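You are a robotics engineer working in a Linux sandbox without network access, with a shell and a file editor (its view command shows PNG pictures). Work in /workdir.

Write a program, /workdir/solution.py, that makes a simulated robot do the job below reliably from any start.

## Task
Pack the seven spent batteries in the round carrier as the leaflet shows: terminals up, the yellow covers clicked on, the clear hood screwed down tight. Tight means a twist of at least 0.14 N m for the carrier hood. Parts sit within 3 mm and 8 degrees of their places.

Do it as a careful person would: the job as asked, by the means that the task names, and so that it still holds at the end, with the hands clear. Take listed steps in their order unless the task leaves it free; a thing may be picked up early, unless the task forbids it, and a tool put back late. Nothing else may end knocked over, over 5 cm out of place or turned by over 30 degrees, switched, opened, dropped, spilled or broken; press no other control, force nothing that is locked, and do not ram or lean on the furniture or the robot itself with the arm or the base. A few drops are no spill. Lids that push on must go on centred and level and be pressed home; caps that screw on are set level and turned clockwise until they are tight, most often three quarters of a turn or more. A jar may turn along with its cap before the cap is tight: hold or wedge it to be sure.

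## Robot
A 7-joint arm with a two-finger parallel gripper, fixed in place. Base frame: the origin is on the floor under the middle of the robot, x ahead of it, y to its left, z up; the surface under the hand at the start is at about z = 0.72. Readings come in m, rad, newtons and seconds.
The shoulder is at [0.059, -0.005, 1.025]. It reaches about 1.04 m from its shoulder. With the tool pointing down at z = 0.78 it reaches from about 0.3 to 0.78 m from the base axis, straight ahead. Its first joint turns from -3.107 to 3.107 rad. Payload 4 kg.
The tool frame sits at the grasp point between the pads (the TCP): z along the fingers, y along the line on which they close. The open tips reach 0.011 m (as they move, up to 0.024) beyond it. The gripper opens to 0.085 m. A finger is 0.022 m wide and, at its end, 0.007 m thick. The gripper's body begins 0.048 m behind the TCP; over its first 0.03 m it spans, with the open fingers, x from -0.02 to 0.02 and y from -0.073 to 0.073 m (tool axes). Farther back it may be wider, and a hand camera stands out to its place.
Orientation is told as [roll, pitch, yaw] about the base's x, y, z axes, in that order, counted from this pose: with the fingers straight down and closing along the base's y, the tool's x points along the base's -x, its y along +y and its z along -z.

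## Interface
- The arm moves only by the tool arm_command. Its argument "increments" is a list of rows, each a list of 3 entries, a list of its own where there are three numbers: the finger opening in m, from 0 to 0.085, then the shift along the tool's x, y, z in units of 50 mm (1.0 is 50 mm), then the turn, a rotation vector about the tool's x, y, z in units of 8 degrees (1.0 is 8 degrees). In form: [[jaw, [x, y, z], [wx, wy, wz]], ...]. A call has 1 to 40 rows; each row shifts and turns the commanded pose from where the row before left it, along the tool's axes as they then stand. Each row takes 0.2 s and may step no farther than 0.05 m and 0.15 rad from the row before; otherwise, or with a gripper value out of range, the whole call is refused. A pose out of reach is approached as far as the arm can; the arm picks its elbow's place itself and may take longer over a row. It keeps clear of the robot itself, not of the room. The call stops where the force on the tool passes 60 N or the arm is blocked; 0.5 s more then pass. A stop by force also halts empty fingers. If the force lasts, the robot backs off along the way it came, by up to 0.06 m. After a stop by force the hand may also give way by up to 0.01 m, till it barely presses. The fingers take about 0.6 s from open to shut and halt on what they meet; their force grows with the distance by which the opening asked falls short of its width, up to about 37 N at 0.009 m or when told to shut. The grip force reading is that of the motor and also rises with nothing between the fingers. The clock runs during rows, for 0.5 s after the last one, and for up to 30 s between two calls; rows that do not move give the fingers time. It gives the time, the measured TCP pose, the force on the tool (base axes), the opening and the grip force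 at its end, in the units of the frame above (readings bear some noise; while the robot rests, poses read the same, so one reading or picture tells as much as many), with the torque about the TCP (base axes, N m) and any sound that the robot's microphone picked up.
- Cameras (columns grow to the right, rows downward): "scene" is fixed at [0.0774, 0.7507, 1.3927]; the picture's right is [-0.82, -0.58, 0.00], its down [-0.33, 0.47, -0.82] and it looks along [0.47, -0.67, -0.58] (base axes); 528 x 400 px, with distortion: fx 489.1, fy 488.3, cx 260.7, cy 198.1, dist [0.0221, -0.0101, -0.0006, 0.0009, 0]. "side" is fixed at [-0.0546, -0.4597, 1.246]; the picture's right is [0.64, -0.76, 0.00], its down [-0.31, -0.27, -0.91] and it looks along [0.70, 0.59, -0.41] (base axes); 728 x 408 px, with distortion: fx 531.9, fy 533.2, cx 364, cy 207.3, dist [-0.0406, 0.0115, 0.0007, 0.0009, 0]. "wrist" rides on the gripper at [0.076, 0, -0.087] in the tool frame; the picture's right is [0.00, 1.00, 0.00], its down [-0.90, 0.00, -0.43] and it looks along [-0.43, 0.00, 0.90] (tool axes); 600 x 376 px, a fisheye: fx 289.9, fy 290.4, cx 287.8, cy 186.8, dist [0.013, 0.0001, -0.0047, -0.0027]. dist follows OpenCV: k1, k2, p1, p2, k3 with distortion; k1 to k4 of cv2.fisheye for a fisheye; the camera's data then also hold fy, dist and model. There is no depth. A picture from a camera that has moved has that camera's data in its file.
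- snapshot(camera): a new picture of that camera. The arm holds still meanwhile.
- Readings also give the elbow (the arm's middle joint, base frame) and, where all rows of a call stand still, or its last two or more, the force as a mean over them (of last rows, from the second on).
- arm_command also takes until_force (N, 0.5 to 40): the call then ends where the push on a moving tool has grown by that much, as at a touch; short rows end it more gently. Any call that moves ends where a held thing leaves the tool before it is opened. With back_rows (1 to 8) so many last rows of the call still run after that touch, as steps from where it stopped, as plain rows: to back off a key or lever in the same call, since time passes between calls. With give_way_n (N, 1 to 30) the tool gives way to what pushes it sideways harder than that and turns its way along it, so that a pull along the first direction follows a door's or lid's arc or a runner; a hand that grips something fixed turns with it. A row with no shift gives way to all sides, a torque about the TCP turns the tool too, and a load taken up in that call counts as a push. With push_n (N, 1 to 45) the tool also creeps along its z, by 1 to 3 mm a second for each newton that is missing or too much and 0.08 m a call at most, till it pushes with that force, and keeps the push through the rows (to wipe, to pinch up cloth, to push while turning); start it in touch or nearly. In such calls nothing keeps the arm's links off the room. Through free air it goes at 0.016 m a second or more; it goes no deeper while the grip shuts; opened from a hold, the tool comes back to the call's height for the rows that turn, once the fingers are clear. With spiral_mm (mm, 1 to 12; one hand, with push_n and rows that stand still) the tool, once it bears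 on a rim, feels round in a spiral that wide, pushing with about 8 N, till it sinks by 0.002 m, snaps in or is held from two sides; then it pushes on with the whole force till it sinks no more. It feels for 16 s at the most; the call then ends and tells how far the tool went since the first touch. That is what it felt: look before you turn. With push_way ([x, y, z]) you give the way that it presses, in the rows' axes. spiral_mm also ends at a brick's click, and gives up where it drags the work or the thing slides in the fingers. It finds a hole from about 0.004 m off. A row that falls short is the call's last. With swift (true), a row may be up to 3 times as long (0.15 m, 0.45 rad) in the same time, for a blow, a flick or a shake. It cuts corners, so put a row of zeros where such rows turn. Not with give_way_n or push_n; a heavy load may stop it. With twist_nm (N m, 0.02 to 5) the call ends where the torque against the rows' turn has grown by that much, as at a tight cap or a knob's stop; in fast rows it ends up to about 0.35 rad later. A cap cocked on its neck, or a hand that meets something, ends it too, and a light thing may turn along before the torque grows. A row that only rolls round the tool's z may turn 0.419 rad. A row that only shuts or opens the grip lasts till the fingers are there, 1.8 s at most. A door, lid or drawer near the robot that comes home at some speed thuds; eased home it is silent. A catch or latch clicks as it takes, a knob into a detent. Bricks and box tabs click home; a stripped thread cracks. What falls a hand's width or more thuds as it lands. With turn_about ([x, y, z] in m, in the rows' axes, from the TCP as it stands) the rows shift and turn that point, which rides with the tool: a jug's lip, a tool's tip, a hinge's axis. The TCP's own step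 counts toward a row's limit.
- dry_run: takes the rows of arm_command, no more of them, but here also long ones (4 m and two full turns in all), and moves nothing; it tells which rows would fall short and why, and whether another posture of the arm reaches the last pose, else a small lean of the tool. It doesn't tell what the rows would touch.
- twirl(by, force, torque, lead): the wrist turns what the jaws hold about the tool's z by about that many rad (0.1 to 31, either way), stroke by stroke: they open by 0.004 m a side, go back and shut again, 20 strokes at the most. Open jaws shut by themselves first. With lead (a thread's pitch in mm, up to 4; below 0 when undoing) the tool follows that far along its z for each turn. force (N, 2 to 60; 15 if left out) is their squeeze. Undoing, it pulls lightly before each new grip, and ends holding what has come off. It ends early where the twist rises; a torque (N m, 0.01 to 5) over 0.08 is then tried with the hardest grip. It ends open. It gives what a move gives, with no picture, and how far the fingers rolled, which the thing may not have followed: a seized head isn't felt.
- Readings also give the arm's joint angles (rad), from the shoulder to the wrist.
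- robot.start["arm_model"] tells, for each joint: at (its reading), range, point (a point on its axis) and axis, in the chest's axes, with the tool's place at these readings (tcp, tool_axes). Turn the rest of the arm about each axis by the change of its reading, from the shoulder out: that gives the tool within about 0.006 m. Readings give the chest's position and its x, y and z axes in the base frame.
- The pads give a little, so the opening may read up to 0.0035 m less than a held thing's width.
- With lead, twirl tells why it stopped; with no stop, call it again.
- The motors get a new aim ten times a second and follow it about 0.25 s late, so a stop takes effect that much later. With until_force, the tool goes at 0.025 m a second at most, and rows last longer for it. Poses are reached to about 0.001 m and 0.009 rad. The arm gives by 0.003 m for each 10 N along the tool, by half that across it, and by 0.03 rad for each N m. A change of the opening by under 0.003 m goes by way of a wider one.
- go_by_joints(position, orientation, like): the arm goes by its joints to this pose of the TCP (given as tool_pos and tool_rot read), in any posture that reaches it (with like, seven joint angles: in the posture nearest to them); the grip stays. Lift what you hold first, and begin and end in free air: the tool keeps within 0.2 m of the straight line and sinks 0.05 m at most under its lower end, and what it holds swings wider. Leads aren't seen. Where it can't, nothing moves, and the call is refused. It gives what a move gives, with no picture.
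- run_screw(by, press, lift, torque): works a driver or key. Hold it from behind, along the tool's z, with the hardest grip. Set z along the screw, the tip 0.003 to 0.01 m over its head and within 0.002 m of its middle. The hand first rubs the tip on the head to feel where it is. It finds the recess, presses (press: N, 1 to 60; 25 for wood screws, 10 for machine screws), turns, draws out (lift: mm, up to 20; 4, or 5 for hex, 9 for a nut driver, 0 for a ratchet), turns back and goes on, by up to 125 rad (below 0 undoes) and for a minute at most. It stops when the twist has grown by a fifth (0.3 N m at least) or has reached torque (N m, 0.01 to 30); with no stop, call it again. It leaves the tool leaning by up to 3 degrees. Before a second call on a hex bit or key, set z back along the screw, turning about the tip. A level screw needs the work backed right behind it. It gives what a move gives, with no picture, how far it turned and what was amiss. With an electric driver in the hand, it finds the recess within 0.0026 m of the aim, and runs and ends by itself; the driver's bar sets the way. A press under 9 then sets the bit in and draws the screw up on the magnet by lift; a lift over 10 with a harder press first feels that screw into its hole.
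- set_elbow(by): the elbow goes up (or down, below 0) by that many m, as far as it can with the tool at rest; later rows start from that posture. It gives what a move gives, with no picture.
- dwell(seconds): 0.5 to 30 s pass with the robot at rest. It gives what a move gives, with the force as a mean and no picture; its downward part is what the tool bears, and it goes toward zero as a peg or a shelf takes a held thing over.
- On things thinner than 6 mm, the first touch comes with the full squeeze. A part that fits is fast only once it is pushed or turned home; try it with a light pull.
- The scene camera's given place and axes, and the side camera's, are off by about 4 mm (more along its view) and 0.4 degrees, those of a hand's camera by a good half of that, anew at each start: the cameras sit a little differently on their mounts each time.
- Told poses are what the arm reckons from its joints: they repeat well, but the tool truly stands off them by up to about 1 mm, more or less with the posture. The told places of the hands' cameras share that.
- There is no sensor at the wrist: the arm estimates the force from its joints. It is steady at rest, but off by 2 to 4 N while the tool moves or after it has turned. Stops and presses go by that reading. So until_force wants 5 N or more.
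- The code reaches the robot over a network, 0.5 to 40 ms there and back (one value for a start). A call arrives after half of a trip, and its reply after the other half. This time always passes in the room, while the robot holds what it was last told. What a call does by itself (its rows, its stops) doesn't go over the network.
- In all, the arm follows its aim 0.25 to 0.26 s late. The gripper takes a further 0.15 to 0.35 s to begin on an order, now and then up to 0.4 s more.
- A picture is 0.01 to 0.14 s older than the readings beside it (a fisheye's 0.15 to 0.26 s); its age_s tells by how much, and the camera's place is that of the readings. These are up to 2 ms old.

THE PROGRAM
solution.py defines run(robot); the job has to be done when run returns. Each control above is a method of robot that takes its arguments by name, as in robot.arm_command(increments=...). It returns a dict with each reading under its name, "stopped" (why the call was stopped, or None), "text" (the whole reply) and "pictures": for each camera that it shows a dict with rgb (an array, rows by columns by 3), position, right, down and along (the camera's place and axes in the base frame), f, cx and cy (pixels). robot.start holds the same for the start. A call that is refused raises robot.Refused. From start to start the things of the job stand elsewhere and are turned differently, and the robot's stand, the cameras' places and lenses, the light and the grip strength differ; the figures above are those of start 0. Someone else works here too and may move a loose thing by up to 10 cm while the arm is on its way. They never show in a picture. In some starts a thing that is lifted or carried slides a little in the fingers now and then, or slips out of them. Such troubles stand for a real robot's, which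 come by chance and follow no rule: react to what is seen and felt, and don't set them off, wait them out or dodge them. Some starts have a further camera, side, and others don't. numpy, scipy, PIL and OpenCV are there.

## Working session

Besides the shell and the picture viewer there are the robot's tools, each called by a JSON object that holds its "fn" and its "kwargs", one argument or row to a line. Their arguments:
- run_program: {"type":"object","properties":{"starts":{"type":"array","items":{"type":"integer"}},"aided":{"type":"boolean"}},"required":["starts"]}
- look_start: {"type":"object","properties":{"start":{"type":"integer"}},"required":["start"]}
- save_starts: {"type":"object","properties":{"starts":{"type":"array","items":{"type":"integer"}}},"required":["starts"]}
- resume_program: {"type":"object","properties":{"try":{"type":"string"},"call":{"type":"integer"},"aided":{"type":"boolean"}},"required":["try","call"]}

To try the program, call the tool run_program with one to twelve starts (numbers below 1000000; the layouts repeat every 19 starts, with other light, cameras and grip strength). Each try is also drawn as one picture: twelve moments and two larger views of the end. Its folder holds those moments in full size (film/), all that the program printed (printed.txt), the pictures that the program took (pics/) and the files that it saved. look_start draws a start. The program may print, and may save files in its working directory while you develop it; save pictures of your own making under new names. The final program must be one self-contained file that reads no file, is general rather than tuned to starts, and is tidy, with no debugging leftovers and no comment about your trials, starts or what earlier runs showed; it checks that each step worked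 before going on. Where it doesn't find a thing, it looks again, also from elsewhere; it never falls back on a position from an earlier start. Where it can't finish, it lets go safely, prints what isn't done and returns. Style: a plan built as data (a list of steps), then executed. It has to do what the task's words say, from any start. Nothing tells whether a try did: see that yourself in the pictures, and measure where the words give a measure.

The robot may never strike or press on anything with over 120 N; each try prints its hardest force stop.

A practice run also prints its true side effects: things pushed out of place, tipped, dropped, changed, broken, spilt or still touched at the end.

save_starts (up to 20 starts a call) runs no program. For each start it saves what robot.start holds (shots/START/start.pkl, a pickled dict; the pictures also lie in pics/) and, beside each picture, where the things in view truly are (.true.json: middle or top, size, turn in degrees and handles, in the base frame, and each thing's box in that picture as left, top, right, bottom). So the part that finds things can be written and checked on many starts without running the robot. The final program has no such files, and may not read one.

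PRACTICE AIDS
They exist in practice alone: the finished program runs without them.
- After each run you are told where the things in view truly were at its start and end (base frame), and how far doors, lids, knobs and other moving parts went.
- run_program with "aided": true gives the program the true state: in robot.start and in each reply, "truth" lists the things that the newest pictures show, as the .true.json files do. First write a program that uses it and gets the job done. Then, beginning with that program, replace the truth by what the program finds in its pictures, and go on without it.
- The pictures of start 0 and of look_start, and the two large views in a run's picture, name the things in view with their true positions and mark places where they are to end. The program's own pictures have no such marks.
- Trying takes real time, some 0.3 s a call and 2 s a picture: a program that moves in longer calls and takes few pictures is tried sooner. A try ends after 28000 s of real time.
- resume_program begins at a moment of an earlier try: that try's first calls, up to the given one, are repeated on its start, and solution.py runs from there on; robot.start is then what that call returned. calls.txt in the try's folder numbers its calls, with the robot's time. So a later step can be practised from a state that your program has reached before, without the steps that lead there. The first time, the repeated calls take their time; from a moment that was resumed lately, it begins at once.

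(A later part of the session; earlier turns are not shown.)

View /workdir/v/a.png

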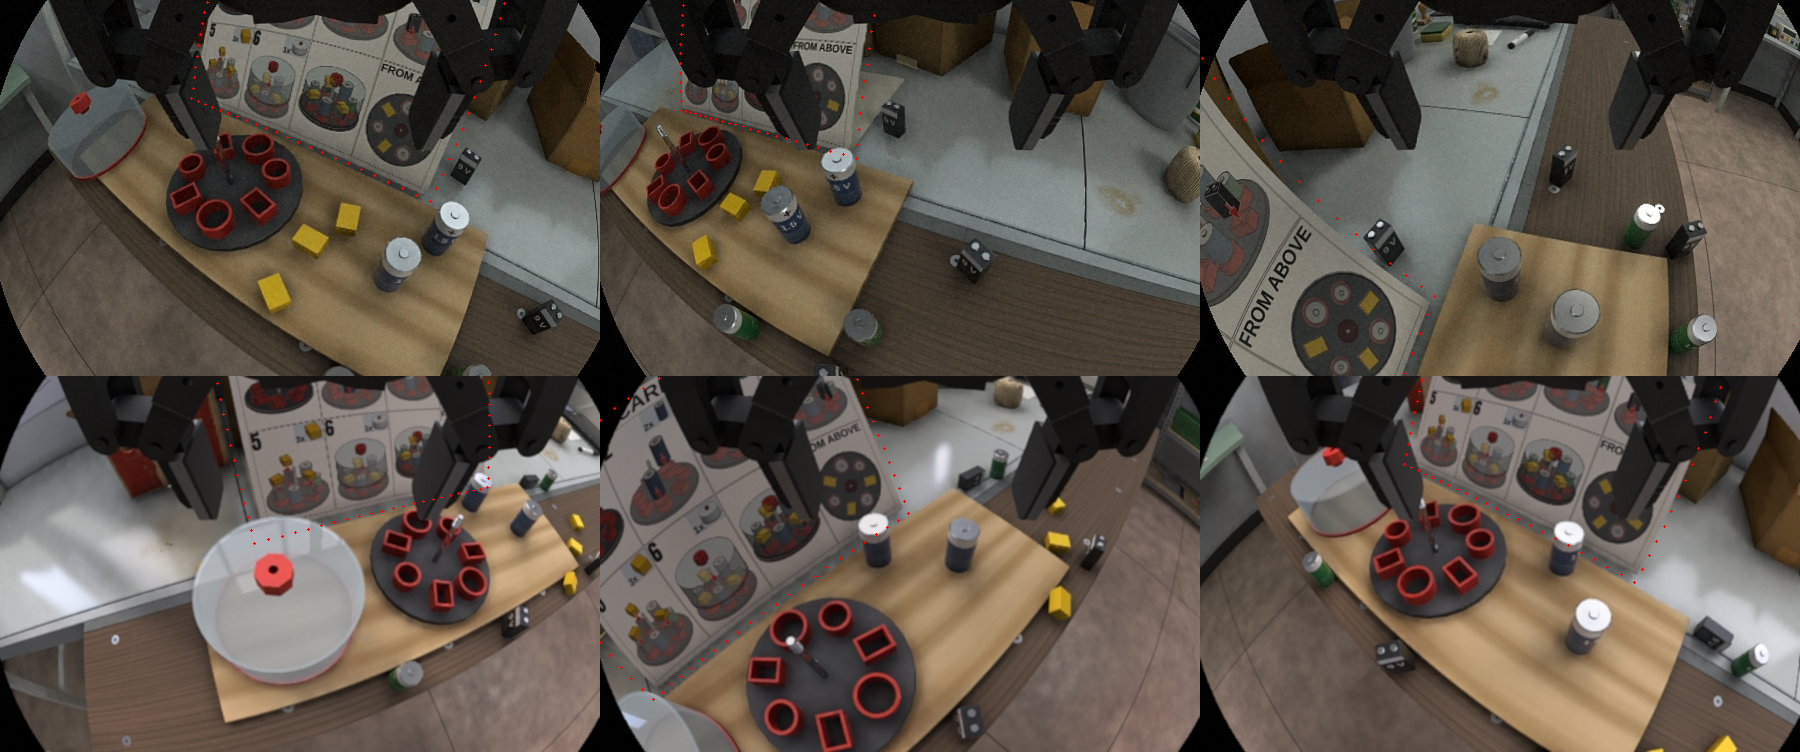

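```bash
cd /workdir/dev; wc -l m*.py dbg.py; cat m0_head.py m1_solids.py m2_view.py
```

```text
  142 m0_head.py
  196 m1_solids.py
  105 m2_view.py
  256 m3_fit.py
  303 m4_find.py
  119 m5_arm.py
  124 m6_plan.py
  424 m7_job.py
   64 dbg.py
 1733 total
"""Pack the battery carrier as its leaflet shows and screw the hood down.

Everything is found with the hand camera by fitting models of the parts to its pictures.
The job is the list of steps that make_plan() builds; Job.execute() works through it.
Poses are 4 x 4 matrices in the base frame; lengths are in metres, angles in radians.
"""
import itertools
from collections import namedtuple
from dataclasses import dataclass, field
from functools import cached_property, lru_cache, partial

import cv2
import numpy as np
from scipy.optimize import least_squares
from scipy.spatial.transform import Rotation

# ---------------------------------------------------------------- the kit's measures

BENCH_Z = 0.72                      # the told height of the bench; refined by looking
BOARD = (0.21, 0.61, 0.009)         # the board's x points at the leaflet
LEAFLET_FOOT, LEAFLET_BACK = 0.118, 0.31
LEAFLET_HALF_WIDTH, LEAFLET_LENGTH, LEAFLET_LEAN = 0.214, 0.30, np.radians(28)
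BENCH_FRONT, WORK_AREA_Y = -0.17, (-0.54, 0.46)

SOCKETS = ("large", "block", "medium", "block", "large", "block", "medium")
SOCKET_RING, DISC_RADIUS = 0.057, 0.088
FLOOR_Z, RIM_Z, POST_Z = 0.010, 0.028, 0.100    # over the carrier's underside
SOCKET_INNER = {"large": (0.0170,), "medium": (0.0132,), "block": (0.01375, 0.00925)}
SOCKET_WALL = 0.0032

# A part's frame lies in its middle (the hood's: in its knob), z towards its terminals or closed side.
SIZE = {
    "large": (0.0332, 0.0332, 0.0615),
    "medium": (0.0258, 0.0258, 0.0500),
    "block": (0.0265, 0.0175, 0.0485),
    "cover": (0.0310, 0.0222, 0.0165),
    "hood": (0.1690, 0.1690, 0.1000),
}
CELLS = ("large", "medium")
ROUND = CELLS + ("hood",)
COVER_TOP = 0.0045                  # a clicked cover's top over the block battery's terminals
KNOB_FLATS, KNOB_HEIGHT = 0.0333, 0.018
HOOD_DROP = SIZE["hood"][2] - KNOB_HEIGHT / 2   # from the knob's middle down to the hood's rim
HOOD_WALL = 0.073
THREAD_PITCH, THREAD_TRAVEL = 0.00125, 0.005
TIGHT = 0.14                        # N m

UP = np.array([0.0, 0.0, 1.0])
OPEN, SHUT = 0.085, 0.0


class Trouble(Exception):
    """An attempt at a step did not work; the step may be tried again."""


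# ---------------------------------------------------------------- poses


def turn(vector):
    return Rotation.from_rotvec(vector).as_matrix()


def turn_vector(matrix):
    return Rotation.from_matrix(matrix).as_rotvec()


def pose(position=(0, 0, 0), rotation=np.eye(3)):
    """Build one pose or a stack of them."""
    position, rotation = np.asarray(position, float), np.asarray(rotation, float)
    out = np.zeros(np.broadcast_shapes(position.shape[:-1], rotation.shape[:-2]) + (4, 4))
    out[..., :3, :3], out[..., :3, 3], out[..., 3, 3] = rotation, position, 1.0
    return out


def spin(axis, angle):
    """Rotation matrices about the axis with the given index."""
    angle = np.asarray(angle, float)
    i, j = (axis + 1) % 3, (axis + 2) % 3
    out = np.zeros(angle.shape + (3, 3))
    out[..., axis, axis] = 1.0
    out[..., i, i] = out[..., j, j] = np.cos(angle)
    out[..., j, i], out[..., i, j] = np.sin(angle), -np.sin(angle)
    return out


def inverse(frame):
    rotation = np.swapaxes(frame[..., :3, :3], -1, -2)
    return pose(-(rotation @ frame[..., :3, 3:])[..., 0], rotation)


def apply(frame, points):
    """Points (n, 3), given in a frame or in each of a stack of frames, in the base frame."""
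    return np.asarray(points) @ np.swapaxes(frame[..., :3, :3], -1, -2) + frame[..., None, :3, 3]


def shifted(frame, shift):
    return pose(frame[..., :3, 3] + shift, frame[..., :3, :3])


def backed_off(tool, distance):
    return shifted(tool, -np.asarray(distance)[..., None] * tool[..., :3, 2])


def turned(frame, angle):
    """The frame turned about its own z."""
    return frame @ pose(rotation=spin(2, angle))


def heading(frame):
    return np.arctan2(frame[..., 1, 0], frame[..., 0, 0])


def tilt(frame):
    return np.arccos(np.clip(frame[..., 2, 2], -1, 1))


def length(vector):
    return np.sqrt(np.einsum("...i,...i", vector, vector))


def unit(vector):
    return vector / (length(vector)[..., None] + 1e-12)


def wrap(angle):
    return (angle + np.pi) % (2 * np.pi) - np.pi


def gap(a, b):
    return length(a[..., :3, 3] - b[..., :3, 3])


def grid(*axes):
    return np.array(list(itertools.product(*axes)), float)


FLIP = spin(0, np.pi)               # turns an upright frame into a tool that points down


def pointing_down(camera_heading, pitch=0.0):
    """Tool axes with the hand camera on the given side; a negative pitch lowers the camera."""
    return spin(2, camera_heading) @ FLIP @ spin(1, pitch)


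# ---------------------------------------------------------------- solids and the hand


class Solid:
    """A box, or a cylinder about z, given by the pose of its middle and its full size."""

    def __init__(self, frame, size, round_=False):
        self.frame, self.half, self.round = frame, np.asarray(size, float) / 2, round_

    def distance(self, points):
        local = np.abs((points - self.frame[:3, 3]) @ self.frame[:3, :3])
        over = local - self.half
        if self.round:
            over = np.stack([np.hypot(local[..., 0], local[..., 1]) - self.half[0], over[..., 2]], -1)
        return np.linalg.norm(np.maximum(over, 0), axis=-1) + np.minimum(over.max(-1), 0)

    def surface(self, spacing):
        axes = [np.linspace(-h, h, int(np.ceil(2 * h / spacing)) + 1) for h in self.half]
        points = grid(*axes)
        points = points[(np.abs(points) > self.half - 1e-9).any(1)]
        if self.round:
            radius = np.linalg.norm(points[:, :2], axis=1, keepdims=True) + 1e-12
            points[:, :2] *= np.abs(points[:, :2]).max(1, keepdims=True) / radius
        return apply(self.frame, points)

    @cached_property
    def outline(self):
        return self.surface(self.half.max() / 2)


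def box(x, y, z, round_=False, frame=np.eye(4)):
    """The solid that spans the given ranges of a frame."""
    spans = np.array([x, y, z], float)
    return Solid(frame @ pose(spans.mean(1)), np.abs(spans[:, 1] - spans[:, 0]), round_)


def tip_reach(opening):
    """How far the finger tips stand beyond the TCP; the fingers swing on links as they close."""
    return np.sqrt(0.0575 ** 2 - (opening / 2 - 0.0057) ** 2) - 0.033


def finger_solids(opening):
    tip, inner = tip_reach(opening), opening / 2
    sections = [
        (0.011, (inner, inner + 0.0075), (tip - 0.030, tip)),
        (0.0135, (inner, inner + 0.014), (tip - 0.042, tip - 0.030)),
        (0.0195, (inner + 0.001, inner + 0.031), (tip - 0.060, tip - 0.042)),
        (0.0195, (0.005, max(inner + 0.031, 0.063)), (-0.095, tip - 0.060)),
    ]
    return [box((-half, half), side * np.array(y), z) for half, y, z in sections for side in (1, -1)]


HAND_BODY = [
    box((-0.038, 0.038), (-0.043, 0.043), (-0.15, -0.070)),
    box((-0.047, 0.047), (-0.047, 0.047), (-0.35, -0.15), round_=True),
    box((0.040, 0.085), (-0.047, 0.047), (-0.185, -0.145)),
    Solid(pose((0.083, 0, -0.100), spin(1, -0.445)), (0.034, 0.034, 0.032)),
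]
HAND_BODY_POINTS = np.vstack([solid.surface(0.016) for solid in HAND_BODY])


@lru_cache(None)
def hand_points(opening):
    """Points on the hand's surface, in the tool frame."""
    solids = finger_solids(opening)
    return np.vstack([s.surface(0.006) for s in solids[:4]] + [s.surface(0.013) for s in solids[4:]]
                     + [HAND_BODY_POINTS])


def clearance(points, frames, solids, enough=0.03):
    """For each frame, how far the points that ride on it stay from the solids, up to enough."""
    cloud = apply(frames, points).astype(np.float32)
    nearest = np.full(cloud.shape[:-1], enough, np.float32)
    for solid in solids:
        extent = np.abs(solid.frame[:3, :3]) @ solid.half + enough
        near = cloud[..., 2] < solid.frame[2, 3] + extent[2]
        for axis in (0, 1):
            near &= np.abs(cloud[..., axis] - solid.frame[axis, 3]) < extent[axis]
        if near.any():
            nearest[near] = np.minimum(nearest[near], solid.distance(cloud[near]))
    return nearest.min(-1)


def part_solids(kind, frame):
    if kind != "hood":
        return [Solid(frame, SIZE[kind], kind in ROUND)]
    radius = SIZE[kind][0] / 2
    return [box((-radius, radius), (-radius, radius), (-HOOD_DROP, -KNOB_HEIGHT / 2), True, frame),
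            Solid(frame, (KNOB_FLATS, KNOB_FLATS, KNOB_HEIGHT), True)]


def socket_frame(index):
    """A socket's floor in the carrier's frame, with x pointing outwards."""
    rotation = spin(2, 2 * np.pi * index / len(SOCKETS))
    return pose(rotation[:, 0] * SOCKET_RING + FLOOR_Z * UP, rotation)


def carrier_solids(frame):
    solids = [box((-DISC_RADIUS, DISC_RADIUS), (-DISC_RADIUS, DISC_RADIUS), (0, FLOOR_Z), True, frame),
              box((-0.005, 0.005), (-0.005, 0.005), (0, POST_Z), True, frame)]
    for index, kind in enumerate(SOCKETS):
        x, y = SOCKET_INNER[kind][0] + SOCKET_WALL, SOCKET_INNER[kind][-1] + SOCKET_WALL
        solids.append(box((-x, x), (-y, y), (0, RIM_Z - FLOOR_Z), kind in ROUND, frame @ socket_frame(index)))
    return solids


def leaflet_solid(board):
    sheet = board @ pose((LEAFLET_FOOT, 0, -BOARD[2]), spin(1, LEAFLET_LEAN))
    return box((0, 0.02), (-LEAFLET_HALF_WIDTH, LEAFLET_HALF_WIDTH), (0, LEAFLET_LENGTH), frame=sheet)


def ground_solids(board):
    """The bench and the board; board is the middle of its top."""
    x, y, thickness = BOARD[0] / 2, BOARD[1] / 2, BOARD[2]
    return [box((BENCH_FRONT, 1), (-2, 2), (-0.1, -thickness), frame=board),
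            box((-x, x), (-y, y), (-0.1, 0), frame=board)]


def backdrop_solids(board):
    """The leaflet and all that stands behind it."""
    return [leaflet_solid(board), box((LEAFLET_BACK, 1), (-2, 2), (-0.1, 0.28), frame=board)]


# ---------------------------------------------------------------- the arm's postures


class Kinematics:
    """The arm as ball joint, elbow and ball joint: close enough to choose postures and paths."""

    SWIVELS = np.radians([0, -12, 12, -25, 25, -40, 40])

    def __init__(self, start):
        model = start["arm_model"]
        points = np.array(model["point"] + [model["tcp"]]) + start["chest position"]
        self.shoulder = np.array([points[0, 0], points[0, 1], points[1, 2]])
        self.links = np.linalg.norm(np.diff(points[1::2], axis=0), axis=1)
        self.low, self.high = np.array(model["range"]).T

    def forward(self, q):
        upper = spin(2, q[..., 0]) @ spin(1, q[..., 1])
        fore = upper @ spin(2, -q[..., 2]) @ spin(1, q[..., 3])
        hand = fore @ spin(2, -q[..., 4]) @ spin(1, q[..., 5]) @ spin(2, np.pi - q[..., 6])
        position = self.shoulder + sum(length * link[..., 2] for length, link in zip(self.links, (upper, fore, hand)))
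        return pose(position, hand)

    def postures(self, tools):
        """All postures (n, k, 7) for n tool poses, and how awkward each is (inf: it is none)."""
        a, b, c = self.links
        axis = (tools[:, :3, 3] - c * tools[:, :3, 2] - self.shoulder)[:, None]
        span = np.linalg.norm(axis, axis=-1, keepdims=True)
        axis = axis / span
        side = unit(np.cross(UP, axis))
        out = np.cross(axis, side) * np.cos(self.SWIVELS)[:, None] + side * np.sin(self.SWIVELS)[:, None]
        lift = np.arccos(np.clip((a * a + span ** 2 - b * b) / (2 * a * span), -1, 1))
        upper = axis * np.cos(lift) + out * np.sin(lift)
        fore = unit(axis * span - a * upper)
        ahead = np.where((upper * axis)[..., :2].sum(-1) < 0, -1.0, 1.0)
        q1 = np.arctan2(ahead * upper[..., 1], ahead * upper[..., 0])
        q2 = ahead * np.arccos(upper[..., 2])
        frame = spin(2, q1) @ spin(1, q2)
        fore = np.einsum("...ji,...j->...i", frame, fore)
        q3, q4 = -np.arctan2(fore[..., 1], fore[..., 0]), np.arccos(np.clip(fore[..., 2], -1, 1))
        frame = frame @ spin(2, -q3) @ spin(1, q4)
        wrist = np.swapaxes(frame, -1, -2) @ tools[:, None, :3, :3] @ spin(2, np.pi)
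        q5 = -np.arctan2(wrist[..., 1, 2], wrist[..., 0, 2])
        q6 = np.arccos(np.clip(wrist[..., 2, 2], -1, 1))
        q7 = -np.arctan2(wrist[..., 2, 1], -wrist[..., 2, 0])
        q = np.concatenate([np.stack([q1, q2, q3, q4, q5, q6, q7], -1),
                            np.stack([q1, q2, q3, q4, wrap(q5 + np.pi), -q6, wrap(q7 + np.pi)], -1)], 1)
        room = np.minimum(q - self.low, self.high - q)
        awkward = (np.tile(np.abs(self.SWIVELS), 2) + 0.3 * np.abs(q[..., 2]) + 0.5 * np.abs(q[..., 4])
                   + 3 * np.maximum(0.45 - room, 0).sum(-1) + 2 * np.maximum(0.3 - np.abs(q[..., 5]), 0))
        return q, np.where((room.min(-1) > 0.12) & (span[..., 0] < a + b - 0.007), awkward, np.inf)

    def best(self, tools, near=None):
        """The handiest posture for each tool pose and its cost, with the way from near counted."""
        q, cost = self.postures(tools)
        if near is not None:
            cost = cost + 0.3 * np.abs(q - near).max(-1)
        choice = np.arange(len(q)), cost.argmin(1)
        return q[choice], cost[choice]

    def nearest(self, tool, near):
        q = self.postures(tool[None])[0][0]
        return q[np.abs(q - near).sum(-1).argmin()]

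    def drawn_in(self, tools, height=0.0, pull=0.0):
        """The tool poses raised to a height and drawn towards the base as far as asked or needed."""
        tools = shifted(tools, np.maximum(height - tools[:, 2, 3], 0)[:, None] * UP)
        wrist = tools[:, :3, 3] - self.links[2] * tools[:, :3, 2] - self.shoulder
        radius = np.linalg.norm(wrist[:, :2], axis=1)
        reach = np.sqrt(np.maximum((self.links[:2].sum() - 0.0075) ** 2 - wrist[:, 2] ** 2, 0.01))
        excess = np.maximum(radius - np.minimum(reach, radius.max() - pull), 0)
        return shifted(tools, -(excess / radius)[:, None] * wrist * [1, 1, 0])


# ---------------------------------------------------------------- pictures

NONE, RED, YELLOW, BLUE, GREEN, BLACK, SILVER, WOOD = range(8)
WOOD_RGB = np.array([170.0, 138.0, 99.0])       # the board in a balanced picture


def ramp(value, zero, one):
    return np.clip((value - zero) / (one - zero), 0, 1)


def colour_classes(rgb):
    """How much each pixel of a balanced picture looks like each of the kit's colours."""
    r, g, b = np.log(np.moveaxis(rgb, -1, 0) + np.float32(4))
    light = np.maximum(np.maximum(r, g), b) - np.log(np.float32(174))
    r, b = r - g, b - g
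    red = ramp(r, 0.35, 0.7) * ramp(b, -0.6, -0.35)
    yellow = ramp(b, -0.5, -0.85) * ramp(r, -0.15, 0) * ramp(r, 0.55, 0.4) * ramp(light, -1.7, -1.3)
    blue = ramp(b - r - 0.25 * ramp(light, -0.9, -0.4), -0.2, 0.08)
    green = ramp(np.maximum(r, b), 0.04, -0.12) * ramp(r + b, -0.1, -0.3)
    blue *= 1 - green
    black = ramp(light - 0.45 * ramp(b - r, -0.3, -0.1), -0.4, -1.4) * (1 - np.maximum(green, red)) * (1 - yellow)
    black *= ramp(b - r, 0.35, 0.15)
    silver = ramp(np.hypot(r, b), 0.25, 0.12) * ramp(light, -1.0, -0.6)
    wood = ramp(np.hypot(r - 0.2, b + 0.33), 0.2, 0.1) * ramp(light, -0.5, -0.25)
    return np.stack([np.zeros_like(red), red, yellow, blue, green, black, silver, wood])


def sample(image, pixels):
    pixels = np.asarray(pixels, np.float32)
    rows = pixels.reshape(-1, pixels.shape[-2], 2)
    return cv2.remap(image, rows, None, cv2.INTER_LINEAR).reshape(pixels.shape[:-1] + image.shape[2:])


@dataclass
class Camera:
    """What is learnt about the hand camera: how it sits on its mount, and its colour balance."""

    mount: np.ndarray = field(default_factory=lambda: np.eye(4))
    gain: np.ndarray = field(default_factory=lambda: np.ones(3))


class View:
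    """One picture of the hand camera, with the hand's own outline masked."""

    def __init__(self, picture, tool, opening, camera):
        self.rgb, self.tool, self.camera = picture["rgb"], tool, camera
        axes = Rotation.from_matrix(np.column_stack([picture[key] for key in ("right", "down", "along")]))
        self.told = pose(picture["position"], axes.as_matrix())
        self.focal = np.float32([picture["f"], picture["fy"]])
        self.centre = np.float32([picture["cx"], picture["cy"]])
        self.distortion = np.float32(picture["dist"])
        self.cache = {}
        self.clear = np.zeros(self.rgb.shape[:2], np.uint8)
        cv2.circle(self.clear, self.centre.astype(int).tolist(), int(1.02 * self.focal[0]), 1, -1)
        self.clear = self.without(finger_solids(opening), tool)
        self.clear[:4] = self.clear[-4:] = self.clear[:, :4] = self.clear[:, -4:] = 0

    @property
    def frame(self):
        return self.told @ self.camera.mount

    def distance(self, frame):
        return gap(self.told, frame)

    def lens(self, local):
        """The pixels of points in the camera's frame."""
        radius = np.hypot(local[..., 0], local[..., 1]) + 1e-9
        angle = np.arctan2(radius, local[..., 2])
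        square, k = np.minimum(angle, 1.2) ** 2, self.distortion
        stretch = angle * (1 + square * (k[0] + square * (k[1] + square * (k[2] + square * k[3])))) / radius
        return local[..., :2] * stretch[..., None] * self.focal + self.centre

    def project(self, points):
        frame = self.frame
        return self.lens((points - frame[:3, 3]) @ frame[:3, :3])

    def without(self, solids, frame=np.eye(4)):
        """The mask of the pixels that neither the hand nor one of the solids covers."""
        mask = self.clear.copy()
        for solid in solids:
            points = apply(frame, solid.outline)
            if ((points - self.told[:3, 3]) @ self.told[:3, 2]).max() > 0:
                hull = cv2.convexHull(np.int32(self.project(points).round()))
                cv2.fillConvexPoly(mask, hull, 0)
                cv2.polylines(mask, [hull], True, 0, 3)
        return mask

    def maps(self, level):
        """The balanced picture and its colour classes, one under the other, blurred to a level."""
        key = level, tuple(self.camera.gain)
        if key not in self.cache:
            balanced = cv2.GaussianBlur(self.rgb * np.float32(self.camera.gain), (0, 0), 0.6)
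            classes = np.uint8(255 * colour_classes(balanced)).reshape(-1, balanced.shape[1])
            if level:
                balanced, classes = (cv2.GaussianBlur(image, (0, 0), 2.0 ** (level - 1))
                                     for image in (balanced, classes))
            self.cache[key] = balanced, classes
        return self.cache[key]

    def likeness(self, pixels, colours, level):
        """How much the pixels look like the colours given for them, from 0 to 1."""
        rows = np.stack([np.zeros_like(colours), colours], -1) * np.float32(len(self.rgb))
        return sample(self.maps(level)[1], pixels + rows) / np.float32(255)
```

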